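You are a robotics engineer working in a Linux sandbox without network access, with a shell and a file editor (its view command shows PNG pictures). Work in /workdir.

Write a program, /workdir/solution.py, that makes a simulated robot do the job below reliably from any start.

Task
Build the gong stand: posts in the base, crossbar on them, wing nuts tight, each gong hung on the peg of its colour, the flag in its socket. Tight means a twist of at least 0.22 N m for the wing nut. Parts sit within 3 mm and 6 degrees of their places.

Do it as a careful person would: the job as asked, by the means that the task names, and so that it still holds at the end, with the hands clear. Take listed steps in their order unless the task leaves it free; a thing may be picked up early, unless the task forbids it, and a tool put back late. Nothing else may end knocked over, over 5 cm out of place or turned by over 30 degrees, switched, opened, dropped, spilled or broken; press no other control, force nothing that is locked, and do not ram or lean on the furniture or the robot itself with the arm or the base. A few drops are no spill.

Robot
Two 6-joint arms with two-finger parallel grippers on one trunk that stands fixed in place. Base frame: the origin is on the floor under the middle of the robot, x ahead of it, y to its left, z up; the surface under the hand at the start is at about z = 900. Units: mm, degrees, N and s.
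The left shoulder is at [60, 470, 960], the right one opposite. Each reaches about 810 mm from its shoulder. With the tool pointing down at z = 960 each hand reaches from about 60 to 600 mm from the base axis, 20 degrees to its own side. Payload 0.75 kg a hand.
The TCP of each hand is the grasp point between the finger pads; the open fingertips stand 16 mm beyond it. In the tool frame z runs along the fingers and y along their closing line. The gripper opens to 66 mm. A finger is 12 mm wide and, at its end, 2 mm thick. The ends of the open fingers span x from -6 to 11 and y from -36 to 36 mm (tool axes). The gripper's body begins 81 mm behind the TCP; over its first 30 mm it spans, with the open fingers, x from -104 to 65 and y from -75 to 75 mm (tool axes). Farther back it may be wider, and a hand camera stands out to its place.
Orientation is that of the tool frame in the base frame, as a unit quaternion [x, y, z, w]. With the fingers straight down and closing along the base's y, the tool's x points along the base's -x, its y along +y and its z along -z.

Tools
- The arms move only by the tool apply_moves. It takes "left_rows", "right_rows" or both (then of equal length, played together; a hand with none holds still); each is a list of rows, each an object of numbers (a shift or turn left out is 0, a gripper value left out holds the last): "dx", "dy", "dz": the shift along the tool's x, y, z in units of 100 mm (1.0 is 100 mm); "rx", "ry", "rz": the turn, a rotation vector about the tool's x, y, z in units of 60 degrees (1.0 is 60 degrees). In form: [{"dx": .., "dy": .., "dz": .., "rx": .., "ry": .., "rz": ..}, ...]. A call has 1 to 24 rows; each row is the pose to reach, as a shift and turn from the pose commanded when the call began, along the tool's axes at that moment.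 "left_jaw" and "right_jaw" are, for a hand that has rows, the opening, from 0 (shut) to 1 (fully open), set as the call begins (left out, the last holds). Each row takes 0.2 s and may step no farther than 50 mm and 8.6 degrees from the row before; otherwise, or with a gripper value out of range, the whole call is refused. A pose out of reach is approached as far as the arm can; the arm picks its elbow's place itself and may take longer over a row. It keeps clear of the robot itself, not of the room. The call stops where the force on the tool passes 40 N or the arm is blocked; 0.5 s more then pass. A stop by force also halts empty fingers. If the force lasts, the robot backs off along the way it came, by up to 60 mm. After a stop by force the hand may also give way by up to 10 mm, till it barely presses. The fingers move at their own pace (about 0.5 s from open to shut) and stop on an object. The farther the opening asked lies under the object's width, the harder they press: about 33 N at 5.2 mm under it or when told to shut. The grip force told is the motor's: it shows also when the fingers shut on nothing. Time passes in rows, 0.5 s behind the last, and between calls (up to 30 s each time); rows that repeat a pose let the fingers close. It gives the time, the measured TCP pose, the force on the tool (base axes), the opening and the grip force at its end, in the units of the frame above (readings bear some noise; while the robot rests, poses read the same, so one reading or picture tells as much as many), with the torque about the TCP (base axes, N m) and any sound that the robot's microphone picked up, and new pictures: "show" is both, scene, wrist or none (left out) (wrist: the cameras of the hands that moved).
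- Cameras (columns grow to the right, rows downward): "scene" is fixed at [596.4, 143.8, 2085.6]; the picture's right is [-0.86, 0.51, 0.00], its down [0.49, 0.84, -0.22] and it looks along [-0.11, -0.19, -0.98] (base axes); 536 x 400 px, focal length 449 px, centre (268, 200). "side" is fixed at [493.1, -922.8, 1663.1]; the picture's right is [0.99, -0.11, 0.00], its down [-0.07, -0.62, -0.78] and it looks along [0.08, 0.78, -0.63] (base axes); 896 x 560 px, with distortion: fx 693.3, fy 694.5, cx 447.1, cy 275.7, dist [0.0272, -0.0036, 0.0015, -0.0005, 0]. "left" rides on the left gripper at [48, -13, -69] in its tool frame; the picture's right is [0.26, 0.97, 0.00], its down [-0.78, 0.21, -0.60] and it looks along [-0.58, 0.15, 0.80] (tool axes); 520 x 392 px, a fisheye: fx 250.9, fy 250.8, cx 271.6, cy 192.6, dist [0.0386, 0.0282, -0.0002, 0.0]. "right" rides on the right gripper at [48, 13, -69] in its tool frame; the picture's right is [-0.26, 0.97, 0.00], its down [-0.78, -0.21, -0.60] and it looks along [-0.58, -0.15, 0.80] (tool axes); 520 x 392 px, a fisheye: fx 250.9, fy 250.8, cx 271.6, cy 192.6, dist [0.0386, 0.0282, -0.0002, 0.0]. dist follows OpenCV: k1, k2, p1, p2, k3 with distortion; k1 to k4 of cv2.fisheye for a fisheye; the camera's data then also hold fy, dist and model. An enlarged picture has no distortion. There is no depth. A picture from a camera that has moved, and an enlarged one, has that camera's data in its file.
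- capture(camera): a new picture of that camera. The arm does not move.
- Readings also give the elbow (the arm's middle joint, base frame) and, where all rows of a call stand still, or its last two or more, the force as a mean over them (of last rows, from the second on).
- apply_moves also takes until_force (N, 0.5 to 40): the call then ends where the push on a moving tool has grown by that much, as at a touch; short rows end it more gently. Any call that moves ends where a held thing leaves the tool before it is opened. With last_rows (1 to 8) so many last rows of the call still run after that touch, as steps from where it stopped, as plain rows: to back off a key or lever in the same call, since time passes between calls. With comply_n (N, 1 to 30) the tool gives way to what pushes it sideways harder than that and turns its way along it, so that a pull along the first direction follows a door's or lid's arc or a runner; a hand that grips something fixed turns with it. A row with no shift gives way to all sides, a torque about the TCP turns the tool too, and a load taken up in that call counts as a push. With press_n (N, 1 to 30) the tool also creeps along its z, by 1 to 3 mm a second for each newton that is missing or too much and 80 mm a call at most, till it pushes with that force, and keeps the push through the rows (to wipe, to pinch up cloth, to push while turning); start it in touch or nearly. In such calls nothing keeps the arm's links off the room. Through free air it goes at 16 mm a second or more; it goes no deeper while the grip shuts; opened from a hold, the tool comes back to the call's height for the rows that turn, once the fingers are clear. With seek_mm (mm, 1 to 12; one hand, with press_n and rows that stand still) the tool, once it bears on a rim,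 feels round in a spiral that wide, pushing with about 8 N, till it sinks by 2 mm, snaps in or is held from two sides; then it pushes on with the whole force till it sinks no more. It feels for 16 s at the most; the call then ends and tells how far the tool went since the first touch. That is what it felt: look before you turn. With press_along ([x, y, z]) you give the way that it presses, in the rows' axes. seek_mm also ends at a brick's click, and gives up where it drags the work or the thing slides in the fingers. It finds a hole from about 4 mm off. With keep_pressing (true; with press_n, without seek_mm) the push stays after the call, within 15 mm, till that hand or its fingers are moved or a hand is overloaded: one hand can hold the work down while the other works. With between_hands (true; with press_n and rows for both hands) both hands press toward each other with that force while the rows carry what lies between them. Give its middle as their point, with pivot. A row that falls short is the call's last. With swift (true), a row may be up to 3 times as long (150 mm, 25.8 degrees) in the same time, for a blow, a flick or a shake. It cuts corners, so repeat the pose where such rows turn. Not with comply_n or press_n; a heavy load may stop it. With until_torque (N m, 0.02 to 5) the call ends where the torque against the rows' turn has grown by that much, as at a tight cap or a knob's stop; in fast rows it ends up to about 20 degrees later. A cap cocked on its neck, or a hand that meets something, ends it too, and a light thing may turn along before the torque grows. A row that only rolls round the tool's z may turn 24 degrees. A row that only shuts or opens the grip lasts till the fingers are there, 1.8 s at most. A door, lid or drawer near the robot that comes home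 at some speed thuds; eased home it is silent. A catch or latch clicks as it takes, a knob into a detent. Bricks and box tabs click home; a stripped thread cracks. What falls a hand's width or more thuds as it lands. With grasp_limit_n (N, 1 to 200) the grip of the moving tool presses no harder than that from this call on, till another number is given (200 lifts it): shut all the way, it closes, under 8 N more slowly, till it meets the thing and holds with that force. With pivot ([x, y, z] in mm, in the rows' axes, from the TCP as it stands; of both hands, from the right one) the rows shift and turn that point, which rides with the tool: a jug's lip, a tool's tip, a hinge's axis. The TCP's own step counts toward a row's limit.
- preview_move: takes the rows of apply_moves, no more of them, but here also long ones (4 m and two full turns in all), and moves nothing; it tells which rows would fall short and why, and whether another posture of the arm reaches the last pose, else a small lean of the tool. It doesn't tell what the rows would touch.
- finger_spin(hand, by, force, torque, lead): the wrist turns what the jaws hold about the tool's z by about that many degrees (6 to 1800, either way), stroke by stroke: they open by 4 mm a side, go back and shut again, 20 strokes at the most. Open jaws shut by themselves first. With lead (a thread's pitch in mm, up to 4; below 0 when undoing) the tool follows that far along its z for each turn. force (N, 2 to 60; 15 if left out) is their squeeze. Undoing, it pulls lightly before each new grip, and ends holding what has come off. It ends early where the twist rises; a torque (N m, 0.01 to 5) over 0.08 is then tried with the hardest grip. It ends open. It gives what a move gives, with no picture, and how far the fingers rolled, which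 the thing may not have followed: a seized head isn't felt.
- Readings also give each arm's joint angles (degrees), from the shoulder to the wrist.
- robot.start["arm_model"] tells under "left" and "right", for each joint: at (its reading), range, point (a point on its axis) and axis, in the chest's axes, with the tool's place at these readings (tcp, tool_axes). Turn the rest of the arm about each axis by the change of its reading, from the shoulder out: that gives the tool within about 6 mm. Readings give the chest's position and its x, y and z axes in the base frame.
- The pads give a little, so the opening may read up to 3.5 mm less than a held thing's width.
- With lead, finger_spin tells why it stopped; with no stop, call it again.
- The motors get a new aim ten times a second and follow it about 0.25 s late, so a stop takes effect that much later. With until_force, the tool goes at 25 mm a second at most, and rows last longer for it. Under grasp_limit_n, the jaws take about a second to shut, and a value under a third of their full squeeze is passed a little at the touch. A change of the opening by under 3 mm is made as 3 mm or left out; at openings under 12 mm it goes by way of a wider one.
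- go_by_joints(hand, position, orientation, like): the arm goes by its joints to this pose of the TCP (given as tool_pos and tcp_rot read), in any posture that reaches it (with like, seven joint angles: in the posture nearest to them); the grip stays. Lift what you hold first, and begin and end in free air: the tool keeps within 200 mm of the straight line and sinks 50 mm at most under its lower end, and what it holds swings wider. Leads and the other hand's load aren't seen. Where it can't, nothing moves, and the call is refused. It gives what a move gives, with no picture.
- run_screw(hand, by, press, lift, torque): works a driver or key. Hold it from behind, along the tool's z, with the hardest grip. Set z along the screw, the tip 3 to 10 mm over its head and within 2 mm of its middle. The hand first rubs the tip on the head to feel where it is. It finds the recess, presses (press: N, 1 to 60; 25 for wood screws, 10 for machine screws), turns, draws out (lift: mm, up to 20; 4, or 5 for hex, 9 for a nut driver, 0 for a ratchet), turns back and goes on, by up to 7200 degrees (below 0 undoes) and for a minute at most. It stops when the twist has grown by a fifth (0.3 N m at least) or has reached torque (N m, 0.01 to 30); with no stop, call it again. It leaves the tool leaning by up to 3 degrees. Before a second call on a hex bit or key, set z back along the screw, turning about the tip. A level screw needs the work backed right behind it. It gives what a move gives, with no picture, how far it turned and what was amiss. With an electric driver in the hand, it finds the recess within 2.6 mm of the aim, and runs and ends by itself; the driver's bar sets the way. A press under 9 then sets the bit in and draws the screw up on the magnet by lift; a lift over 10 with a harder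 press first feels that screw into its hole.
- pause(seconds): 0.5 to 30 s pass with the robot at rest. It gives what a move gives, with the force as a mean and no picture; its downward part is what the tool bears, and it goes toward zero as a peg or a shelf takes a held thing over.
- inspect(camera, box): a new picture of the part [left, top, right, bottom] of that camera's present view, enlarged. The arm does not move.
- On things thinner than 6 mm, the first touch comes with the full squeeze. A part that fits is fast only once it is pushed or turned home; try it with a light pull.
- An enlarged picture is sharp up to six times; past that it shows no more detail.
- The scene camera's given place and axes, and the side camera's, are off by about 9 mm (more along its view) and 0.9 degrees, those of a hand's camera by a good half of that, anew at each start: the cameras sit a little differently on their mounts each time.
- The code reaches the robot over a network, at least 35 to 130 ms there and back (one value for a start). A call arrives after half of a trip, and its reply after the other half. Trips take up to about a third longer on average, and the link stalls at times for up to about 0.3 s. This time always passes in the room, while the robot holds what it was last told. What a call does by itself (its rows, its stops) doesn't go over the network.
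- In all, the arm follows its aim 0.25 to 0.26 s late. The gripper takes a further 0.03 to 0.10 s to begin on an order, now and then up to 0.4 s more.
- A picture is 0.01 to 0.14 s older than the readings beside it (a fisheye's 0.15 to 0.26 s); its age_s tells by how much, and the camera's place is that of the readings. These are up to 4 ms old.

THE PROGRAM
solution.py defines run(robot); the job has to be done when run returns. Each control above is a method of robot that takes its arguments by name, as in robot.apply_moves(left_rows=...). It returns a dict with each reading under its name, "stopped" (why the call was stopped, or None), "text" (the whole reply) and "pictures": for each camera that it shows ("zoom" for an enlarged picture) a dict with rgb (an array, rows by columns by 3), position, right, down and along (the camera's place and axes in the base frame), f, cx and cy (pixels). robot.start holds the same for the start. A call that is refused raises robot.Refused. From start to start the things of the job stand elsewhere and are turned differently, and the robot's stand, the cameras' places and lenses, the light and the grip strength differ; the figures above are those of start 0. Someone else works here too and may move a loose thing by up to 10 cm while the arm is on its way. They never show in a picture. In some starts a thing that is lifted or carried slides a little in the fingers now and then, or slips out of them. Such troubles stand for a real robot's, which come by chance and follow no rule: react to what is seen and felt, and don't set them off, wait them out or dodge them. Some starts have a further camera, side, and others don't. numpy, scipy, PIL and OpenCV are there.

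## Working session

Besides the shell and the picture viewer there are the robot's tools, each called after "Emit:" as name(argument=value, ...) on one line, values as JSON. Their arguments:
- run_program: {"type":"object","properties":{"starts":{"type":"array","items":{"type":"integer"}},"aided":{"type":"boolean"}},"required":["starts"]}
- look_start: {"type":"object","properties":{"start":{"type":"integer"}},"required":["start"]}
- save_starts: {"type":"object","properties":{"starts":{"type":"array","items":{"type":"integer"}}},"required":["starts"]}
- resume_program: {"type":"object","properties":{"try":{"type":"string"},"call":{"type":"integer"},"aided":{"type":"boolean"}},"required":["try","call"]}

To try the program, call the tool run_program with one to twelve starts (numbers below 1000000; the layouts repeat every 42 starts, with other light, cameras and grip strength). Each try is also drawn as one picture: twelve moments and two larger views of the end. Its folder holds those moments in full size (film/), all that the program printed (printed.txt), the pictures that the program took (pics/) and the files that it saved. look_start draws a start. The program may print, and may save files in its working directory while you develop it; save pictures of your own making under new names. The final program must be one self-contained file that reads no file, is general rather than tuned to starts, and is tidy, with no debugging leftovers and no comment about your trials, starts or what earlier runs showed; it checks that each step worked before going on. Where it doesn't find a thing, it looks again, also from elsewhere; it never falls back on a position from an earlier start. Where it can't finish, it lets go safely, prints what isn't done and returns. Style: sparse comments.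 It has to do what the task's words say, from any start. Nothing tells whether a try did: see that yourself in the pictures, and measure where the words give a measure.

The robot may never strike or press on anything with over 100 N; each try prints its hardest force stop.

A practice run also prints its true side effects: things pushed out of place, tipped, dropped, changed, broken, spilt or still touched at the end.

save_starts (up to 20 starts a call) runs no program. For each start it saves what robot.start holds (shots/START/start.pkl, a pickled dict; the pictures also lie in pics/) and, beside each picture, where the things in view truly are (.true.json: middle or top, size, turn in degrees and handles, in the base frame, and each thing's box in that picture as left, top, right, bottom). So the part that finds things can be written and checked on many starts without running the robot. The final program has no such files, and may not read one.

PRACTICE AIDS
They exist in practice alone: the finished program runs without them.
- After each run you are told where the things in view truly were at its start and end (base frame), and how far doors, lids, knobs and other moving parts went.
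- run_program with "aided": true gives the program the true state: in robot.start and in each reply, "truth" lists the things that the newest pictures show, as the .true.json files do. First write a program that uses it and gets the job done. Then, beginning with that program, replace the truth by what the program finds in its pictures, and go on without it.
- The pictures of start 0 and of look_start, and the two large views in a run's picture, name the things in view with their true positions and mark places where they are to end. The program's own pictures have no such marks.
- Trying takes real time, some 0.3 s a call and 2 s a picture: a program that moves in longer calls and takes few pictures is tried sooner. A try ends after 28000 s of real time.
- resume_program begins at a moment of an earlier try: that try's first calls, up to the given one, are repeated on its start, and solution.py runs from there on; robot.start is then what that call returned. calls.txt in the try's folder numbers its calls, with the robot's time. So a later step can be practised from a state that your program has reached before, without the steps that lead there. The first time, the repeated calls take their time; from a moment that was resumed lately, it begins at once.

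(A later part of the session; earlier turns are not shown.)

Emit:
run_program(starts=[0,1,2,3,4,5,6,7,10,11])

```text
start 0: the program did not end by itself; ended at 35 s after 22 calls; force stops 0; side effects: none; picture: runs/027_start0/film.png
truly, at the start (base frame, mm): gong stand base middle [459.0, -84.0, 917.0], turned -94.0 degrees; square post middle [431.0, -331.0, 974.0], turned -71.0 degrees; square post middle [447.0, -378.0, 974.0], turned -71.0 degrees; white gong middle [376.0, 212.0, 942.0], turned -69.0 degrees; yellow gong middle [467.0, 184.0, 940.0], turned -69.0 degrees; orange gong middle [426.0, 293.0, 938.0], turned -69.0 degrees; red gong middle [355.0, 266.0, 936.0], turned -69.0 degrees; green gong middle [447.0, 238.0, 935.0], turned -69.0 degrees; blue gong middle [396.0, 157.0, 933.0], turned -69.0 degrees; crossbar middle [347.0, -89.0, 914.0], turned -81.0 degrees; wind flag middle [469.0, -441.0, 942.0], turned -71.0 degrees; wing nut middle [362.0, -395.0, 908.0], turned -79.0 degrees; wing nut middle [331.0, -284.0, 908.0], turned 41.0 degrees; slotted gong holder middle [411.0, 225.0, 908.0], turned -69.0 degrees; post holder middle [447.0, -378.0, 912.0], turned -71.0 degrees; wax tin lid middle [575.0, -220.0, 919.0], turned -90.0 degrees
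truly, at the end (base frame, mm): gong stand base middle [459.0, -84.0, 917.0], turned -94.0 degrees; square post middle [431.0, -331.0, 974.0], turned -71.0 degrees; square post middle [447.0, -378.0, 974.0], turned -71.0 degrees; white gong middle [376.0, 212.0, 942.0], turned -69.0 degrees; yellow gong middle [467.0, 184.0, 940.0], turned -69.0 degrees; orange gong middle [426.0, 293.0, 938.0], turned -69.0 degrees; red gong middle [355.0, 266.0, 936.0], turned -69.0 degrees; green gong middle [447.0, 238.0, 935.0], turned -69.0 degrees; blue gong middle [396.0, 157.0, 933.0], turned -69.0 degrees; crossbar middle [347.0, -89.0, 914.0], turned -81.0 degrees; wind flag middle [469.0, -441.0, 942.0], turned -71.0 degrees; wing nut middle [362.0, -395.0, 908.0], turned -79.0 degrees; wing nut middle [331.0, -284.0, 908.0], turned 41.0 degrees; post holder middle [447.0, -378.0, 912.0], turned -71.0 degrees; empty rifle magazine middle [575.0, 585.0, 927.0], turned -78.0 degrees; hex key middle [575.0, 480.0, 902.0], turned -70.0 degrees

start 1: the program did not end by itself; ended at 27 s after 23 calls; force stops 0; side effects: none; picture: runs/027_start1/film.png
truly, at the start (base frame, mm): gong stand base middle [411.0, -41.0, 917.0], turned -95.0 degrees; square post middle [458.0, -310.0, 974.0], turned -105.0 degrees; square post middle [445.0, -358.0, 974.0], turned -105.0 degrees; white gong middle [304.0, 236.0, 942.0], turned -91.0 degrees; yellow gong middle [379.0, 177.0, 940.0], turned -91.0 degrees; orange gong middle [382.0, 292.0, 938.0], turned -91.0 degrees; red gong middle [306.0, 294.0, 936.0], turned -91.0 degrees; green gong middle [380.0, 235.0, 935.0], turned -91.0 degrees; blue gong middle [303.0, 179.0, 933.0], turned -91.0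 degrees; crossbar middle [290.0, -39.0, 914.0], turned -87.0 degrees; wind flag middle [428.0, -423.0, 942.0], turned -105.0 degrees; wing nut middle [315.0, -316.0, 908.0], turned 150.0 degrees; wing nut middle [340.0, -406.0, 908.0], turned -143.0 degrees; slotted gong holder middle [342.0, 236.0, 908.0], turned -91.0 degrees; wax tin lid middle [525.0, -170.0, 919.0], turned -90.0 degrees; paste wax tin middle [525.0, -170.0, 910.0], turned -90.0 degrees
truly, at the end (base frame, mm): gong stand base middle [411.0, -41.0, 917.0], turned -95.0 degrees; square post middle [458.0, -310.0, 974.0], turned -105.0 degrees; square post middle [445.0, -358.0, 974.0], turned -105.0 degrees; white gong middle [304.0, 236.0, 942.0], turned -91.0 degrees; yellow gong middle [379.0, 177.0, 940.0], turned -91.0 degrees; orange gong middle [382.0, 292.0, 938.0], turned -91.0 degrees; red gong middle [306.0, 294.0, 936.0], turned -91.0 degrees; green gong middle [380.0, 235.0, 935.0], turned -91.0 degrees; blue gong middle [303.0, 179.0, 933.0], turned -91.0 degrees; crossbar middle [290.0, -39.0, 914.0], turned -87.0 degrees; wind flag middle [428.0, -423.0, 942.0], turned -105.0 degrees; wing nut middle [315.0, -316.0, 908.0], turned 150.0 degrees; wing nut middle [340.0, -406.0, 908.0], turned -143.0 degrees; empty rifle magazine middle [525.0, 635.0, 927.0], turned -78.0 degrees; hex key middle [525.0, 530.0, 902.0], turned -70.0 degrees; post holder middle [445.0, -358.0, 912.0], turned -105.0 degrees

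start 2: the program did not end by itself; ended at 24 s after 24 calls; force stops 0; side effects: none; picture: runs/027_start2/film.png
truly, at the start (base frame, mm): gong stand base middle [553.0, 12.0, 917.0], turned -89.0 degrees; square post middle [487.0, -220.0, 974.0], turned -85.0 degrees; square post middle [491.0, -270.0, 974.0], turned -85.0 degrees; white gong middle [482.0, 308.0, 942.0], turned -102.0 degrees; yellow gong middle [544.0, 235.0, 940.0], turned -102.0 degrees; orange gong middle [569.0, 348.0, 938.0], turned -102.0 degrees; red gong middle [494.0, 364.0, 936.0], turned -102.0 degrees; green gong middle [556.0, 291.0, 935.0], turned -102.0 degrees; blue gong middle [470.0, 251.0, 933.0], turned -102.0 degrees; crossbar middle [457.0, 7.0, 914.0], turned 96.0 degrees; wind flag middle [497.0, -337.0, 942.0], turned -85.0 degrees; wing nut middle [529.0, -397.0, 908.0], turned 9.0 degrees; wing nut middle [384.0, -268.0, 908.0], turned 135.0 degrees; post holder middle [491.0, -270.0, 912.0], turned -85.0 degrees; empty rifle magazine middle [675.0, 685.0, 927.0], turned -78.0 degrees; wax tin lid middle [675.0, -120.0, 919.0], turned -90.0 degrees
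truly, at the end (base frame, mm): gong stand base middle [553.0, 12.0, 917.0], turned -89.0 degrees; square post middle [487.0, -220.0, 974.0], turned -85.0 degrees; square post middle [491.0, -270.0, 974.0], turned -85.0 degrees; white gong middle [482.0, 308.0, 942.0], turned -102.0 degrees; yellow gong middle [544.0, 235.0, 940.0], turned -102.0 degrees; orange gong middle [569.0, 348.0, 938.0], turned -102.0 degrees; red gong middle [494.0, 364.0, 936.0], turned -102.0 degrees; green gong middle [556.0, 291.0, 935.0], turned -102.0 degrees; blue gong middle [470.0, 251.0, 933.0], turned -102.0 degrees; crossbar middle [457.0, 7.0, 914.0], turned 96.0 degrees; wind flag middle [497.0, -337.0, 942.0], turned -85.0 degrees; wing nut middle [529.0, -397.0, 908.0], turned 9.0 degrees; wing nut middle [384.0, -268.0, 908.0], turned 135.0 degrees; slotted gong holder middle [519.0, 299.0, 908.0], turned -102.0 degrees; post holder middle [491.0, -270.0, 912.0], turned -85.0 degrees; hex key middle [675.0, 580.0, 902.0], turned -70.0 degrees

start 3: the program ran to its end; ended at 875 s after 663 calls; force stops 0; side effects: none; picture: runs/027_start3/film.png
truly, at the start (base frame, mm): gong stand base middle [517.0, -34.0, 917.0], turned -91.0 degrees; square post middle [523.0, -243.0, 974.0], turned -92.0 degrees; square post middle [522.0, -293.0, 974.0], turned -92.0 degrees; white gong middle [433.0, 279.0, 942.0], turned -108.0 degrees; yellow gong middle [488.0, 200.0, 940.0], turned -108.0 degrees; orange gong middle [523.0, 311.0, 938.0], turned -108.0 degrees; red gong middle [451.0, 334.0, 936.0], turned -108.0 degrees; green gong middle [505.0, 256.0, 935.0], turned -108.0 degrees; blue gong middle [415.0, 224.0, 933.0], turned -108.0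 degrees; crossbar middle [405.0, -113.0, 914.0], turned -78.0 degrees; wind flag middle [519.0, -360.0, 942.0], turned -92.0 degrees; wing nut middle [488.0, -415.0, 908.0], turned 19.0 degrees; wing nut middle [442.0, -326.0, 908.0], turned 9.0 degrees; empty rifle magazine middle [625.0, 635.0, 927.0], turned -78.0 degrees; hex key middle [625.0, 530.0, 902.0], turned -70.0 degrees
truly, at the end (base frame, mm): gong stand base middle [517.0, -34.0, 917.0], turned -91.0 degrees; square post middle [521.0, 101.0, 977.0], turned -1.0 degrees; square post middle [514.0, -169.0, 977.0], turned 179.0 degrees; white gong middle [433.0, 279.0, 942.0], turned -108.0 degrees; yellow gong middle [488.0, 200.0, 940.0], turned -108.0 degrees; orange gong middle [523.0, 311.0, 938.0], turned -108.0 degrees; red gong middle [451.0, 334.0, 936.0], turned -108.0 degrees; green gong middle [505.0, 256.0, 935.0], turned -108.0 degrees; blue gong middle [415.0, 224.0, 933.0], turned -108.0 degrees; crossbar middle [504.0, -34.0, 1034.0], turned -92.0 degrees; wind flag middle [519.0, -360.0, 942.0], turned -92.0 degrees; wing nut middle [488.0, -415.0, 908.0], turned 19.0 degrees; wing nut middle [355.0, 168.0, 908.0], turned 75.0 degrees; empty rifle magazine middle [625.0, 635.0, 927.0], turned -78.0 degrees; hex key middle [625.0, 530.0, 902.0], turned -70.0 degrees; slotted gong holder middle [469.0, 267.0, 908.0], turned -108.0 degrees
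truly, parts that move: top store unit drawer slides from 0 (shut) to 475 (open) mm: 0 at the start, 0 to 0 on the way, 0 at the end
not done a wing nut on its stud the wing nut is not where it was thought to be
troubles 8 sim 874.7
calls 663 real 1482

start 4: the program ran to its end; ended at 1725 s after 1040 calls; force stops 0; side effects: none; picture: runs/027_start4/film.png
truly, at the start (base frame, mm): gong stand base middle [553.0, 44.0, 917.0], turned -81.0 degrees; square post middle [520.0, -178.0, 974.0], turned -67.0 degrees; square post middle [540.0, -224.0, 974.0], turned -67.0 degrees; white gong middle [451.0, 367.0, 942.0], turned -74.0 degrees; yellow gong middle [540.0, 332.0, 940.0], turned -74.0 degrees; orange gong middle [508.0, 444.0, 938.0], turned -74.0 degrees; red gong middle [435.0, 423.0, 936.0], turned -74.0 degrees; green gong middle [524.0, 388.0, 935.0], turned -74.0 degrees; blue gong middle [467.0, 311.0, 933.0], turned -74.0 degrees; crossbar middle [452.0, 60.0, 914.0], turned -90.0 degrees; wind flag middle [566.0, -285.0, 942.0], turned -67.0 degrees; wing nut middle [415.0, -258.0, 908.0], turned -129.0 degrees; wing nut middle [434.0, -126.0, 908.0], turned 23.0 degrees; slotted gong holder middle [488.0, 378.0, 908.0], turned -74.0 degrees; post holder middle [540.0, -224.0, 912.0], turned -67.0 degrees
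truly, at the end (base frame, mm): gong stand base middle [508.0, 30.0, 917.0], turned -100.0 degrees; square post middle [532.0, 163.0, 977.0], turned 77.0 degrees; square post middle [484.0, -103.0, 977.0], turned -103.0 degrees; white gong middle [501.0, 134.0, 1003.0], turned -100.0 degrees; yellow gong middle [494.0, 88.0, 1005.0], turned -100.0 degrees; orange gong middle [486.0, 45.0, 1007.0], turned -100.0 degrees; red gong middle [479.0, 6.0, 1009.0], turned -100.0 degrees; green gong middle [471.0, -31.0, 1011.0], turned -101.0 degrees; blue gong middle [466.0, -68.0, 1012.0], turned -100.0 degrees; crossbar middle [495.0, 32.0, 1034.0], turned -100.0 degrees; wind flag middle [525.0, 26.0, 1070.0], turned -9.0 degrees; wing nut middle [484.0, -103.0, 1045.0], turned 121.0 degrees; wing nut middle [532.0, 163.0, 1045.0], turned 76.0 degrees; slotted gong holder middle [485.0, 378.0, 908.0], turned -74.0 degrees; hex key middle [675.0, 630.0, 902.0], turned -70.0 degrees
truly, parts that move: top store unit drawer slides from 0 (shut) to 475 (open) mm: 0 at the start, 0 to 0 on the way, 0 at the end
troubles 0 sim 1725.2
calls 1040 real 2376

start 5: the program ran to its end; ended at 629 s after 369 calls; force stops 0; side effects: none; picture: runs/027_start5/film.png
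truly, at the start (base frame, mm): gong stand base middle [508.0, -78.0, 917.0], turned 91.0 degrees; square post middle [529.0, -340.0, 974.0], turned -85.0 degrees; square post middle [533.0, -390.0, 974.0], turned -85.0 degrees; white gong middle [423.0, 219.0, 942.0], turned -112.0 degrees; yellow gong middle [471.0, 136.0, 940.0], turned -112.0 degrees; orange gong middle [515.0, 243.0, 938.0], turned -112.0 degrees; red gong middle [445.0, 272.0, 936.0], turned -112.0 degrees; green gong middle [493.0, 190.0, 935.0], turned -112.0 degrees; blue gong middle [401.0, 165.0, 933.0], turned -112.0 degrees; crossbar middle [391.0, -175.0, 914.0], turned -86.0 degrees; wind flag middle [539.0, -456.0, 942.0], turned -85.0 degrees; wing nut middle [491.0, -270.0, 908.0], turned 161.0 degrees; wing nut middle [435.0, -434.0, 908.0], turned -112.0 degrees; empty rifle magazine middle [625.0, 585.0, 927.0], turned -78.0 degrees; post holder middle [533.0, -390.0, 912.0], turned -85.0 degrees; wax tin lid middle [625.0, -220.0, 919.0], turned -90.0 degrees
truly, at the end (base frame, mm): gong stand base middle [508.0, -78.0, 917.0], turned 91.0 degrees; square post middle [507.0, 57.0, 977.0], turned 1.0 degrees; square post middle [511.0, -213.0, 977.0], turned 91.0 degrees; white gong middle [423.0, 219.0, 942.0], turned -112.0 degrees; yellow gong middle [471.0, 136.0, 940.0], turned -112.0 degrees; orange gong middle [515.0, 243.0, 938.0], turned -112.0 degrees; red gong middle [445.0, 272.0, 936.0], turned -112.0 degrees; green gong middle [493.0, 190.0, 935.0], turned -112.0 degrees; blue gong middle [401.0, 165.0, 933.0], turned -112.0 degrees; crossbar middle [495.0, -77.0, 1034.0], turned -89.0 degrees; wind flag middle [539.0, -456.0, 942.0], turned -85.0 degrees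; wing nut middle [604.0, 78.0, 911.0], turned 176.0 degrees; wing nut middle [435.0, -434.0, 908.0], turned -112.0 degrees; post holder middle [533.0, -389.0, 912.0], turned -85.0 degrees; empty rifle magazine middle [625.0, 585.0, 927.0], turned -78.0 degrees; hex key middle [625.0, 480.0, 902.0], turned -70.0 degrees
truly, parts that move: kitchen scale tare button slides from 0 (shut) to 2 (open) mm: -0 at the start, -0 to -0 on the way, -0 at the end
not done a wing nut on its stud no grip brings the wing nut to its place
troubles 6 sim 620.8
calls 369 real 1018

start 6: the program ran to its end; ended at 1392 s after 884 calls; force stops 0; side effects: none; picture: runs/027_start6/film.png
truly, at the start (base frame, mm): gong stand base middle [565.0, 10.0, 917.0], turned -90.0 degrees; square post middle [561.0, -251.0, 974.0], turned -108.0 degrees; square post middle [546.0, -299.0, 974.0], turned -108.0 degrees; white gong middle [479.0, 326.0, 942.0], turned -115.0 degrees; yellow gong middle [524.0, 241.0, 940.0], turned -115.0 degrees; orange gong middle [573.0, 346.0, 938.0], turned -115.0 degrees; red gong middle [504.0, 378.0, 936.0], turned -115.0 degrees; green gong middle [548.0, 294.0, 935.0], turned -115.0 degrees; blue gong middle [455.0, 273.0, 933.0], turned -115.0 degrees; crossbar middle [453.0, 11.0, 914.0], turned 86.0 degrees; wind flag middle [526.0, -362.0, 942.0], turned -108.0 degrees; wing nut middle [450.0, -384.0, 908.0], turned -131.0 degrees; wing nut middle [464.0, -316.0, 908.0], turned -39.0 degrees; slotted gong holder middle [514.0, 310.0, 908.0], turned -115.0 degrees
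truly, at the end (base frame, mm): gong stand base middle [493.0, 9.0, 917.0], turned -95.0 degrees; square post middle [505.0, 145.0, 977.0], turned 82.0 degrees; square post middle [480.0, -124.0, 982.0], turned -98.0 degrees; white gong middle [479.0, 326.0, 942.0], turned -115.0 degrees; yellow gong middle [524.0, 241.0, 940.0], turned -115.0 degrees; orange gong middle [573.0, 346.0, 938.0], turned -115.0 degrees; red gong middle [504.0, 378.0, 936.0], turned -115.0 degrees; green gong middle [548.0, 294.0, 935.0], turned -115.0 degrees; blue gong middle [455.0, 273.0, 933.0], turned -115.0 degrees; crossbar middle [479.0, 12.0, 1037.0], turned -95.0 degrees; wind flag middle [526.0, -362.0, 942.0], turned -108.0 degrees; wing nut middle [479.0, -123.0, 1050.0], turned 145.0 degrees; wing nut middle [505.0, 146.0, 1045.0], turned 88.0 degrees; slotted gong holder middle [514.0, 310.0, 908.0], turned -115.0 degrees; post holder middle [546.0, -299.0, 912.0], turned -108.0 degrees; hex key middle [675.0, 580.0, 902.0], turned -70.0 degrees
truly, parts that move: top store unit drawer slides from 0 (shut) to 475 (open) mm: 0 at the start, 0 to 0 on the way, 0 at the end
not done a wing nut tight the wing nut is not where it was thought to be
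troubles 6 sim 1392.2
calls 884 real 2010

start 7: the program ran to its end; ended at 1665 s after 999 calls; force stops 0; side effects: none; picture: runs/027_start7/film.png
truly, at the start (base frame, mm): gong stand base middle [541.0, 8.0, 917.0], turned -93.0 degrees; square post middle [530.0, -251.0, 974.0], turned -65.0 degrees; square post middle [552.0, -296.0, 974.0], turned -65.0 degrees; white gong middle [495.0, 313.0, 942.0], turned -95.0 degrees; yellow gong middle [566.0, 248.0, 940.0], turned -95.0 degrees; orange gong middle [576.0, 363.0, 938.0], turned -95.0 degrees; red gong middle [501.0, 370.0, 936.0], turned -95.0 degrees; green gong middle [571.0, 306.0, 935.0], turned -95.0 degrees; blue gong middle [490.0, 255.0, 933.0], turned -95.0 degrees; crossbar middle [452.0, 10.0, 914.0], turned -90.0 degrees; wind flag middle [580.0, -356.0, 942.0], turned -65.0 degrees; wing nut middle [416.0, -196.0, 908.0], turned -168.0 degrees; wing nut middle [392.0, -102.0, 908.0], turned 74.0 degrees; slotted gong holder middle [533.0, 309.0, 908.0], turned -95.0 degrees; post holder middle [552.0, -296.0, 912.0], turned -65.0 degrees; steel parts tray middle [700.0, 430.0, 909.0], turned -94.0 degrees
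truly, at the end (base frame, mm): gong stand base middle [508.0, 6.0, 917.0], turned -92.0 degrees; square post middle [512.0, 141.0, 977.0], turned 87.0 degrees; square post middle [504.0, -129.0, 977.0], turned -4.0 degrees; white gong middle [486.0, 109.0, 1003.0], turned -92.0 degrees; yellow gong middle [484.0, 62.0, 1005.0], turned -92.0 degrees; orange gong middle [576.0, 364.0, 938.0], turned -95.0 degrees; red gong middle [483.0, -21.0, 1009.0], turned -91.0 degrees; green gong middle [570.0, 307.0, 935.0], turned -95.0 degrees; blue gong middle [479.0, -96.0, 1012.0], turned -92.0 degrees; crossbar middle [495.0, 7.0, 1034.0], turned -92.0 degrees; wind flag middle [578.0, -357.0, 942.0], turned -65.0 degrees; wing nut middle [504.0, -129.0, 1045.0], turned 158.0 degrees; wing nut middle [512.0, 141.0, 1045.0], turned -5.0 degrees; slotted gong holder middle [533.0, 309.0, 908.0], turned -95.0 degrees; post holder middle [550.0, -297.0, 912.0], turned -65.0 degrees; hex key middle [675.0, 580.0, 902.0], turned -70.0 degrees
truly, parts that move: top store unit drawer slides from 0 (shut) to 475 (open) mm: 0 at the start, 0 to 0 on the way, 0 at the end
not done the green gong on its peg no grip brings the green gong to its place
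troubles 7 sim 1664.5
calls 999 real 2270

start 10: the program ran to its end; ended at 1794 s after 1034 calls; force stops 0; side effects: none; picture: runs/027_start10/film.png
truly, at the start (base frame, mm): gong stand base middle [390.0, -102.0, 917.0], turned -87.0 degrees; square post middle [378.0, -315.0, 974.0], turned -91.0 degrees; square post middle [377.0, -365.0, 974.0], turned -91.0 degrees; white gong middle [342.0, 191.0, 942.0], turned -92.0 degrees; yellow gong middle [416.0, 131.0, 940.0], turned -92.0 degrees; orange gong middle [419.0, 247.0, 938.0], turned -92.0 degrees; red gong middle [343.0, 249.0, 936.0], turned -92.0 degrees; green gong middle [418.0, 189.0, 935.0], turned -92.0 degrees; blue gong middle [340.0, 133.0, 933.0], turned -92.0 degrees; crossbar middle [273.0, -101.0, 914.0], turned -87.0 degrees; wind flag middle [376.0, -431.0, 942.0], turned -91.0 degrees; wing nut middle [314.0, -421.0, 908.0], turned 101.0 degrees; wing nut middle [323.0, -310.0, 908.0], turned -101.0 degrees; slotted gong holder middle [380.0, 190.0, 908.0], turned -92.0 degrees; post holder middle [377.0, -365.0, 912.0], turned -91.0 degrees; wax tin lid middle [525.0, -220.0, 919.0], turned -90.0 degrees
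truly, at the end (base frame, mm): gong stand base middle [390.0, -102.0, 917.0], turned -87.0 degrees; square post middle [382.0, 33.0, 977.0], turned -89.0 degrees; square post middle [398.0, -236.0, 977.0], turned 1.0 degrees; white gong middle [359.0, -2.0, 1003.0], turned -87.0 degrees; yellow gong middle [361.0, -49.0, 1005.0], turned -87.0 degrees; orange gong middle [363.0, -91.0, 1007.0], turned -87.0 degrees; red gong middle [366.0, -131.0, 1009.0], turned 93.0 degrees; green gong middle [368.0, -169.0, 1011.0], turned 94.0 degrees; blue gong middle [371.0, -206.0, 1012.0], turned 93.0 degrees; crossbar middle [377.0, -103.0, 1034.0], turned -87.0 degrees; wind flag middle [391.0, -117.0, 1071.0], turned -86.0 degrees; wing nut middle [397.0, -236.0, 1045.0], turned 151.0 degrees; wing nut middle [381.0, 32.0, 1045.0], turned 88.0 degrees; post holder middle [377.0, -365.0, 912.0], turned -91.0 degrees; empty rifle magazine middle [525.0, 585.0, 927.0], turned -78.0 degrees; hex key middle [525.0, 480.0, 902.0], turned -70.0 degrees
truly, parts that move: top store unit drawer slides from 0 (shut) to 475 (open) mm: 0 at the start, 0 to 0 on the way, 0 at the end
troubles 3 sim 1793.8
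calls 1034 real 2471

start 11: the program ran to its end; ended at 1528 s after 959 calls; force stops 0; side effects: none; picture: runs/027_start11/film.png
truly, at the start (base frame, mm): gong stand base middle [473.0, 51.0, 917.0], turned -87.0 degrees; square post middle [456.0, -145.0, 974.0], turned -84.0 degrees; square post middle [461.0, -195.0, 974.0], turned -84.0 degrees; white gong middle [383.0, 319.0, 942.0], turned -63.0 degrees; yellow gong middle [477.0, 302.0, 940.0], turned -63.0 degrees; orange gong middle [425.0, 405.0, 938.0], turned -63.0 degrees; red gong middle [357.0, 371.0, 936.0], turned -63.0 degrees; green gong middle [451.0, 354.0, 935.0], turned -63.0 degrees; blue gong middle [410.0, 268.0, 933.0], turned -63.0 degrees; crossbar middle [352.0, 60.0, 914.0], turned -90.0 degrees; wind flag middle [468.0, -261.0, 942.0], turned -84.0 degrees; wing nut middle [473.0, -330.0, 908.0], turned -22.0 degrees; wing nut middle [390.0, -179.0, 908.0], turned 3.0 degrees; slotted gong holder middle [417.0, 337.0, 908.0], turned -63.0 degrees; rifle scope middle [625.0, 192.0, 929.0], turned -88.0 degrees
truly, at the end (base frame, mm): gong stand base middle [473.0, 50.0, 917.0], turned -87.0 degrees; square post middle [466.0, 186.0, 977.0], turned 0.0 degrees; square post middle [480.0, -85.0, 977.0], turned -179.0 degrees; white gong middle [444.0, 151.0, 1003.0], turned -88.0 degrees; yellow gong middle [447.0, 105.0, 1005.0], turned -87.0 degrees; orange gong middle [450.0, 62.0, 1007.0], turned -87.0 degrees; red gong middle [450.0, 22.0, 1009.0], turned -87.0 degrees; green gong middle [452.0, -16.0, 1011.0], turned -87.0 degrees; blue gong middle [453.0, -53.0, 1012.0], turned -86.0 degrees; crossbar middle [461.0, 50.0, 1034.0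], turned -87.0 degrees; wind flag middle [475.0, 33.0, 1070.0], turned -84.0 degrees; wing nut middle [480.0, -85.0, 1045.0], turned 79.0 degrees; wing nut middle [466.0, 186.0, 1045.0], turned 106.0 degrees; slotted gong holder middle [417.0, 337.0, 908.0], turned -63.0 degrees; hex key middle [575.0, 630.0, 902.0], turned -70.0 degrees; empty rifle magazine middle [575.0, 735.0, 927.0], turned -78.0 degrees
truly, parts that move: kitchen scale tare button slides from 0 (shut) to 2 (open) mm: -0 at the start, -0 to -0 on the way, -0 at the end; top store unit drawer slides from 0 (shut) to 475 (open) mm: 0 at the start, 0 to 0 on the way, 0 at the end
troubles 0 sim 1528.4
calls 959 real 2165
```

```bash
cd /workdir/runs; free -m; for s in 0 1 2; do ls 027_start$s; tail -5 027_start$s/printed.txt; tail -3 027_start$s/log.txt; tail -2 027_start$s/calls.txt; done; cat /tmp/kin1.txt; dmesg 2>/dev/null | tail -5; cat /sys/fs/cgroup/memory.max /sys/fs/cgroup/memory.peak /sys/fs/cgroup/memory.events
```

```text
               total        used        free      shared  buff/cache   available
Mem:            3984         357        2755          13        1106        3626
Swap:              0           0           0
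calls.txt
f0019_scene_base.jpg
f0020_scene_gong_holder.jpg
f0021_scene_post_holder.jpg
film
film.png
log.txt
moves.txt
pics
printed.txt
solution.py
top0018.jpg
top0018.pkl
[20 18/138] locate 90.8s  gong holder 
[21 18/144]   fit scene post_holder q 0.77 sup 115 [-0.2 -0.6 -4.4  0.1  0.4 -0. ] sd [2.7 2.6 2.6 1.  1.1 2.6]
[21 18/144] locate 5.5s  post holder 
21 34.9 s inspect
22 35.2 s inspect
calls.txt
f0020_scene_base.jpg
f0021_scene_gong_holder.jpg
f0022_scene_post_holder.jpg
film
film.png
log.txt
moves.txt
pics
printed.txt
solution.py
top0019.jpg
top0019.pkl
[21 18/44] locate 4.3s  gong holder 
[22 18/48]   fit scene post_holder q 0.83 sup 117 [-0.2 -0.3 -2.8  0.2  0.1 -0. ] sd [2.7 2.7 2.9 1.  1.1 2.6]
[22 18/48] locate 4.3s  post holder 
22 26.2 s inspect
23 26.5 s inspect
calls.txt
f0021_scene_base.jpg
f0022_scene_gong_holder.jpg
f0023_scene_post_holder.jpg
film
film.png
log.txt
moves.txt
pics
printed.txt
solution.py
top0020.jpg
top0020.pkl
[22 15/44] locate 4.0s  gong holder 
[23 15/58]   fit scene post_holder q 0.75 sup 85 [-0.1 -0.1 -3.   0.4 -0.2  0.3] sd [2.7 2.6 2.9 1.  1.1 2.6]
[23 15/58] locate 14.3s  post holder 
23 23.1 s inspect
24 24.0 s inspect
0 5d 7h 11h | cpu 91 move 677 base 24 10
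1 7h 11h | cpu 95 move 628 base 0 0
2 0h 2h 3r 5d 6d 7h 11h | cpu 59 move 792 base 52 2
3 2h 5d 7h 9h 11h | cpu 49 move 741 base 28 12
4 2h 3r 6d | cpu 35 move 648 base 46 20
5 2h 3r 5d 7h 9h 10h 11h 12h | cpu 47 move 779 base 42 18
6 0h 2h 3r 5d 6d 7h 11h | cpu 43 move 772 base 66 0
7 0h 2h 3!!! [no grip brings the wing nut to its place plan<g<bring<fetch<start_nut] FAIL | cpu 23 move 174 base 0 0
8 4!!! [no grip brings the wing nut to its place plan<g<bring<fetch<start_nut] FAIL | cpu 43 move 155 base 0 0
9 0h 2h 4!!! [no grip brings the wing nut to its place plan<g<bring<fetch<start_nut] FAIL | cpu 32 move 215 base 0 0
10 7h 9h 11h 12h | cpu 69 move 676 base 0 0
11 3r | cpu 72 move 596 base 0 0
12 3!!! [no grip brings the wing nut to its place plan<g<bring<fetch<start_nut] FAIL | cpu 27 move 119 base 0 0
13 5d 7h 10h 11h 12h | cpu 150 move 718 base 24 10
14 0h 2h 3r 5d 6d 7h 11h | cpu 66 move 801 base 61 2
15 2h 7h 11h | cpu 58 move 710 base 0 0
16 0h 2h 3r 5d 6d | cpu 53 move 668 base 28 4
17 2hh 5d 7h 9h 10h 11h 12h | cpu 53 move 803 base 51 20
18 2h 9h 11h | cpu 47 move 700 base 0 0
19 2h 5d 7h 9h 10h 11h 12h | cpu 46 move 750 base 51 20
20  | cpu 51 move 586 base 0 0
21 0h 3r | cpu 67 move 609 base 0 0
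22 7h | cpu 43 move 606 base 0 0
23 0h 2h 3r | cpu 50 move 691 base 0 0
24 2hh 5d 7h 9h 10h 11h 12h | cpu 47 move 782 base 51 20
25 2h 3r 5d 7h 9h 10h 11h 12h | cpu 76 move 806 base 47 20
26 7h 9h 11h | cpu 43 move 693 base 0 0
27 2h 5d 7h 9h 11h 12h | cpu 44 move 806 base 33 14
28 7h 11h | cpu 53 move 687 base 0 0
29 2hh 5dd 6d 7h 9h 10h 11h 12h | cpu 47 move 854 base 72 16cat: /sys/fs/cgroup/memory.max: No such file or directory
cat: /sys/fs/cgroup/memory.peak: No such file or directory
cat: /sys/fs/cgroup/memory.events: No such file or directory
```

```bash
cd /workdir/runs; for s in 3 4 5 6 7 10 11; do echo == $s; grep -E "TROUBLE|STOP|SOUND|STEP" 027_start$s/log.txt | grep -v "force on the\|until_torque" | cut -c1-190 | grep -v "STOP.*torque" ; done | head -230
```

```text
== 3
[108 228/380] STEP 0 a post in the base done
[147 289/469] STEP 1 a post in the base done
[316 475/812] TROUBLE Trouble the crossbar doesn't go in enter<lay_bar
[455 590/1080] TROUBLE Trouble the crossbar doesn't go in enter<lay_bar
[496 616/1148] STEP 2 the crossbar on the posts done
[542 693/1257] TROUBLE Lost the wing nut is not where it was thought to be look<release<g<start_nut
[573 738/1314] TROUBLE Lost the wing nut is not where it was thought to be reach_for<pick<bring<fetch<start_nut
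[595 770/1356] TROUBLE Lost the wing nut is not where it was thought to be reach_for<pick<bring<fetch<start_nut
[617 802/1396] TROUBLE Lost the wing nut is not where it was thought to be reach_for<pick<bring<fetch<start_nut
[639 834/1435] TROUBLE Lost the wing nut is not where it was thought to be reach_for<pick<bring<fetch<start_nut
[661 865/1476] TROUBLE Lost the wing nut is not where it was thought to be reach_for<pick<bring<fetch<start_nut
[661 865/1476] STEP 3 a wing nut on its stud the wing nut is not where it was thought to be
== 4
[141 263/441] STEP 0 a post in the base done
[185 321/531] STEP 1 a post in the base done
[261 434/712] STEP 2 the crossbar on the posts done
[323 551/861] STEP 3 a wing nut on its stud done
[361 612/960] STEP 4 a wing nut on its stud done
[489 850/1293] STOP apply_moves stopped in row 3 (left hand): the held thing left the tool; the commanded pose is now the measured one
[530 917/1390] STEP 5 a wing nut tight done
[728 1258/1834] STEP 6 a wing nut tight done
[766 1318/1900] STEP 7 the red gong on its peg done
[824 1395/1998] STEP 8 the white gong on its peg done
[866 1459/2072] STEP 9 the blue gong on its peg done
[903 1514/2142] STEP 10 the orange gong on its peg done
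[945 1577/2217] STEP 11 the green gong on its peg done
[992 1636/2280] STEP 12 the yellow gong on its peg done
[1036 1706/2365] STEP 13 the flag in its socket done
== 5
[119 232/385] STEP 0 a post in the base done
[163 300/478] STEP 1 a post in the base done
[240 418/661] STEP 2 the crossbar on the posts done
[279 506/784] STOP apply_moves stopped in row 6 (right hand): the held thing left the tool; the commanded pose is now the measured one
[279 507/784] TROUBLE Slipped the wing nut slipped from the right hand send<_send2<play<line<pick<bring<fetch<start_nut
[307 550/855] TROUBLE Lost the wing nut is not where it was thought to be close_on<g<reach_for<pick<bring<fetch<start_nut
[338 597/948] STOP apply_moves stopped in row 17 (right hand): the held thing left the tool; the commanded pose is now the measured one
[348 610/962] TROUBLE Slipped the wing nut slipped from the right hand send<_send2<play<line<hover<g<enter<start_nut
[369 621/1001] TROUBLE Trouble no grip brings the wing nut to its place plan<g<bring<fetch<start_nut
[369 621/1009] TROUBLE Trouble no grip brings the wing nut to its place plan<g<bring<fetch<start_nut
[369 621/1018] TROUBLE Trouble no grip brings the wing nut to its place plan<g<bring<fetch<start_nut
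[369 621/1018] STEP 3 a wing nut on its stud no grip brings the wing nut to its place
== 6
[129 251/426] STEP 0 a post in the base done
[163 294/491] STEP 1 a post in the base done
[237 402/656] STEP 2 the crossbar on the posts done
[301 530/826] STEP 3 a wing nut on its stud done
[331 577/907] STEP 4 a wing nut on its stud done
[528 888/1331] STOP apply_moves stopped in row 3 (left hand): the held thing left the tool; the commanded pose is now the measured one
[533 894/1337] STEP 5 a wing nut tight done
[706 1180/1710] STOP apply_moves stopped in row 3 (right hand): the held thing left the tool; the commanded pose is now the measured one
[743 1232/1779] STOP apply_moves stopped in row 2 (right hand): the held thing left the tool; the commanded pose is now the measured one
[757 1244/1804] TROUBLE Lost the wing nut is not where it was thought to be see<tighten
[790 1286/1860] TROUBLE Lost the wing nut is not where it was thought to be see<tighten
[813 1310/1893] TROUBLE Lost the wing nut is not where it was thought to be see<tighten
[836 1334/1931] TROUBLE Lost the wing nut is not where it was thought to be see<tighten
[859 1358/1967] TROUBLE Lost the wing nut is not where it was thought to be see<tighten
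[882 1382/2002] TROUBLE Lost the wing nut is not where it was thought to be see<tighten
[882 1382/2002] STEP 6 a wing nut tight the wing nut is not where it was thought to be
== 7
[138 251/434] STEP 0 a post in the base done
[180 308/517] STEP 1 a post in the base done
[257 414/690] STEP 2 the crossbar on the posts done
[260 428/705] TROUBLE Lost the wing nut is not where it was thought to be reach_for<pick<bring<fetch<start_nut
[338 564/903] STEP 3 a wing nut on its stud done
[375 628/996] STEP 4 a wing nut on its stud done
[568 952/1426] STOP apply_moves stopped in row 3 (left hand): the held thing left the tool; the commanded pose is now the measured one
[573 957/1432] STEP 5 a wing nut tight done
[711 1183/1712] STOP apply_moves stopped in row 3 (right hand): the held thing left the tool; the commanded pose is now the measured one
[771 1284/1848] STOP apply_moves stopped in row 3 (right hand): the held thing left the tool; the commanded pose is now the measured one
[776 1290/1854] STEP 6 a wing nut tight done
[826 1358/1937] STEP 7 the blue gong on its peg done
[861 1411/2002] STEP 8 the white gong on its peg done
[899 1482/2085] STEP 9 the red gong on its peg done
[942 1545/2162] STEP 10 the yellow gong on its peg done
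[956 1569/2181] STOP apply_moves stopped in row 7 (left hand): the held thing left the tool; the commanded pose is now the measured one
[956 1571/2181] TROUBLE Slipped the green gong slipped from the left hand send<_send2<play<line<pick<bring<fetch<hang_gong
[996 1650/2260] TROUBLE Trouble the green gong is nowhere to be seen locate<g<refind<g
[996 1650/2260] TROUBLE Trouble no grip brings the green gong to its place plan<g<bring<fetch<hang_gong
[996 1650/2261] TROUBLE Trouble no grip brings the green gong to its place plan<g<bring<fetch<hang_gong
[996 1650/2261] TROUBLE Trouble no grip brings the green gong to its place plan<g<bring<fetch<hang_gong
[996 1650/2262] TROUBLE Trouble no grip brings the green gong to its place plan<g<bring<fetch<hang_gong
[996 1650/2262] STEP 11 the green gong on its peg no grip brings the green gong to its place
== 10
[111 237/401] STEP 0 a post in the base done
[141 279/469] STEP 1 a post in the base done
[144 286/476] TROUBLE Lost the crossbar is not where it was thought to be reach_for<pick<bring<lay_bar
[219 372/624] STEP 2 the crossbar on the posts done
[257 450/745] TROUBLE Trouble the wing nut didn't stay in its place release<g<start_nut
[293 506/862] STEP 3 a wing nut on its stud done
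[325 571/962] STEP 4 a wing nut on its stud done
[494 856/1355] STOP apply_moves stopped in row 3 (left hand): the held thing left the tool; the commanded pose is now the measured one
[499 862/1361] STEP 5 a wing nut tight done
[665 1137/1736] STOP apply_moves stopped in row 3 (right hand): the held thing left the tool; the commanded pose is now the measured one
[670 1142/1741] STEP 6 a wing nut tight done
[673 1149/1746] TROUBLE Lost the blue gong is not where it was thought to be reach_for<pick<bring<fetch<hang_gong
[736 1264/1867] STEP 7 the blue gong on its peg done
[774 1319/1936] STEP 8 the white gong on its peg done
[834 1431/2067] STEP 9 the red gong on its peg done
[876 1506/2154] STEP 10 the yellow gong on its peg done
[937 1616/2279] STEP 11 the green gong on its peg done
[984 1694/2361] STEP 12 the orange gong on its peg done
[1030 1774/2459] STEP 13 the flag in its socket done
== 11
[112 224/381] STEP 0 a post in the base done
[163 296/484] STEP 1 a post in the base done
[223 365/602] STEP 2 the crossbar on the posts done
[285 484/764] STEP 3 a wing nut on its stud done
[323 553/886] STEP 4 a wing nut on its stud done
[479 820/1246] STOP apply_moves stopped in row 3 (left hand): the held thing left the tool; the commanded pose is now the measured one
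[484 826/1252] STEP 5 a wing nut tight done
[669 1118/1665] STOP apply_moves stopped in row 3 (right hand): the held thing left the tool; the commanded pose is now the measured one
[674 1123/1670] STEP 6 a wing nut tight done
[710 1174/1732] STEP 7 the red gong on its peg done
[751 1222/1786] STEP 8 the white gong on its peg done
[796 1287/1860] STEP 9 the blue gong on its peg done
[828 1336/1919] STEP 10 the orange gong on its peg done
[865 1386/1982] STEP 11 the green gong on its peg done
[897 1426/2033] STEP 12 the yellow gong on its peg done
[955 1511/2154] STEP 13 the flag in its socket done
```

View /workdir/runs/027_start4/film.png

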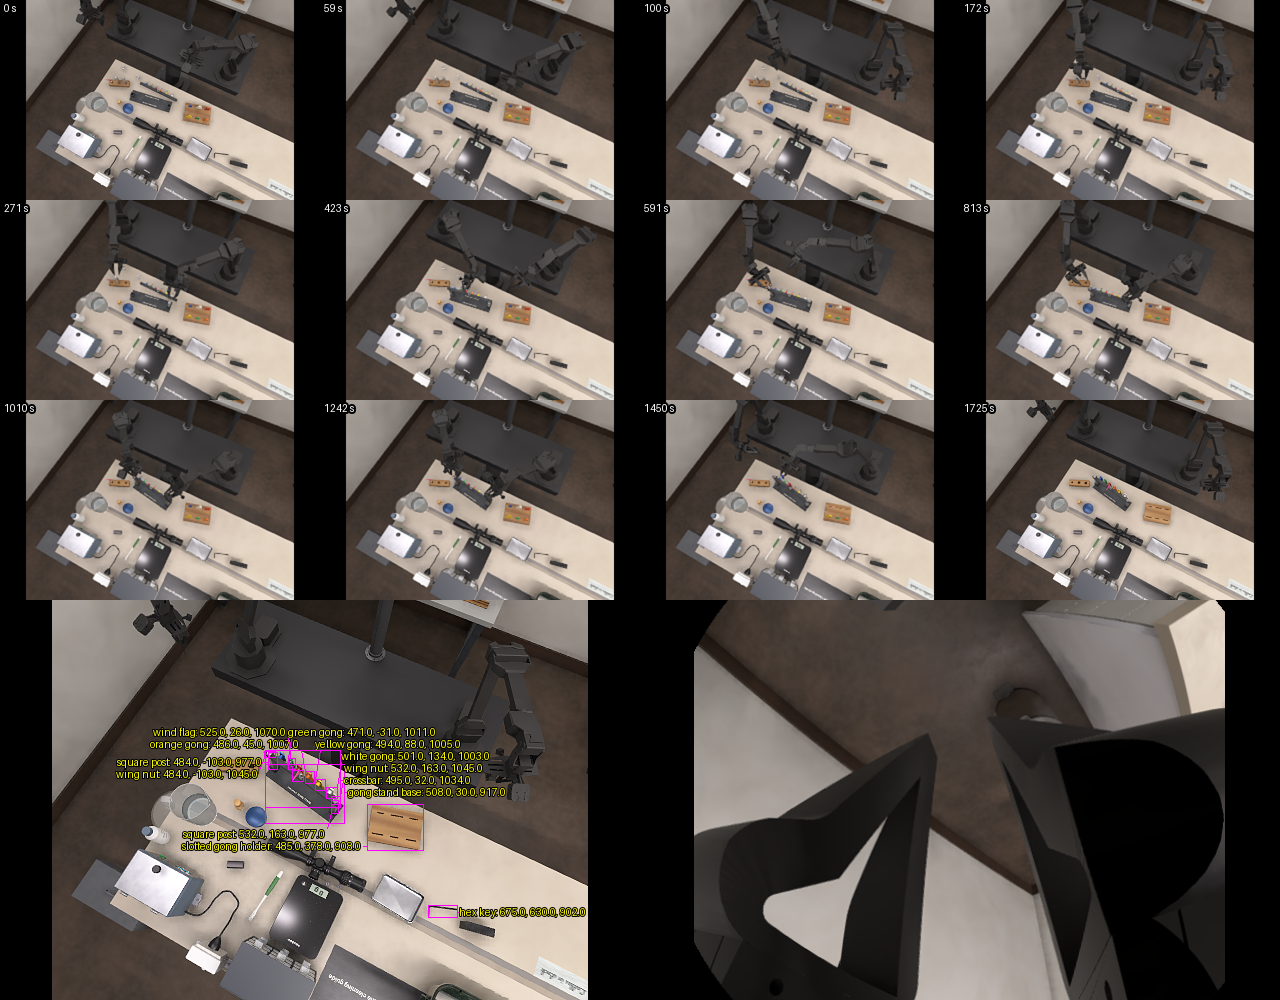

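```bash
cd /workdir/runs/027_start3; awk -F'[][ ]' '$2>=147 && $2<=345' log.txt | grep -v "fit " | cut -c1-200 | head -70
```

```text
[147 289/469] seat release  [-0.4  0.2 -0.9] [ 2.3  2.1 -0.3]
[147 289/469] STEP 1 a post in the base done
[147 289/469] CHECKPOINT 2 call 147
[147 289/469] plan 0.1s crossbar ('right', 0.7, array([ 0.,  0., -1.]), array([12.,  0., 18.])) ('left', 7.8, array([0., 1., 0.]), array([-38., -10.,   7.]))
[159 313/491] closed right crossbar 17.7 18
[161 315/495] plan 0.0s crossbar ('right', 0.0, array([-0., -0., -1.]), array([13.,  0., 17.])) ('left', 7.8, array([0., 1., 0.]), array([-38., -10.,   7.]))
[172 342/534] closed left crossbar 11.5 14
[175 346/540] pass_to 44.5s left  crossbar
[175 346/540] plan 0.0s crossbar ('left', 0.0, array([ 0.,  1., -0.]), array([-37.,  -9.,   7.])) ('left', 3.2, array([ 0.,  1., -0.]), array([-37.,  -9.,   7.]))
[180 363/563] seat watch  [ 1.8 -0.1 62.8  0.7 -0.1 60.2] [-1.4  2.1 -3.1]
[189 368/580] seat hover (32, 1.5) [-0.1  0.1 33.7 -0.7  0.1 34.4] [ 0.1  0.6 -1.5]
[206 380/607] seat hover (28.5,) [ 0.2  0.3 30.1  0.8  0.3 30.1] [-2.2  2.8  0.3]
[215 382/625] seat touched  [ 0.4 -0.2 27.9 -0.6 -0.2 33.8] [ 0.4 -1.5  7.5]
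[224 394/639] seat hover (28.5,) [ 0.  -0.  29.8 -0.1 -0.  30.6] [ 1.6 -3.   5.5]
[234 398/664] seat touched  [-1.3  0.3 28.1 -0.6  0.3 33.6] [ 1.8 -3.3  5.3]
[243 411/678] seat hover (28.5,) [-0.2  0.1 30.  -0.3  0.1 30.5] [-1.3  1.7  7.1]
[253 415/702] seat touched  [-1.1  0.2 28.  -0.2  0.2 34.4] [ 0.7 -2.1  7.3]
[262 427/715] seat hover (28.5,) [-0.2  0.1 30.3  0.2  0.1 30.5] [-0.5  1.9  9.3]
[272 432/735] seat touched  [-1.3  0.3 28.2 -0.5  0.3 34. ] [ 0.7 -3.   6.4]
[281 444/750] seat hover (28.5,) [ 0.6 -0.5 29.9 -0.4 -0.4 30.5] [ 0.3 -1.9 10.4]
[291 448/769] seat touched  [-1.4  0.3 28.3 -0.2  0.3 33.9] [ 1.9 -2.7  7.5]
[300 460/781] seat hover (28.5,) [ 0.1 -0.  30.   0.5 -0.  30. ] [ 0.   0.2 10. ]
[310 464/802] seat touched  [-1.5  0.3 29.1 -0.1  0.3 33.6] [ 1.4 -2.2  7.7]
[316 475/812] seat hover (61.296934634460335, 3) [ 0.2 -0.4 60.7  0.5 -0.4 58. ] [ 2.9 -3.4 -3.6]
[316 475/812] TROUBLE Trouble the crossbar doesn't go in enter<lay_bar
[316 475/812] plan 0.0s crossbar ('left', 0.0, array([0., 1., 0.]), array([-38.,  -8.,   6.])) ('left', 2.8, array([0., 1., 0.]), array([-38.,  -8.,   6.]))
[319 479/819] seat watch  [-1.3 -1.  66.1  0.8 -0.6 52.8] [ 2.1 -3.3 -2.7]
[329 485/840] seat hover (32, 1.5) [ 0.  -0.9 33.8 -1.7 -0.9 35.3] [ 1.6 -0.8 -1.5]
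```

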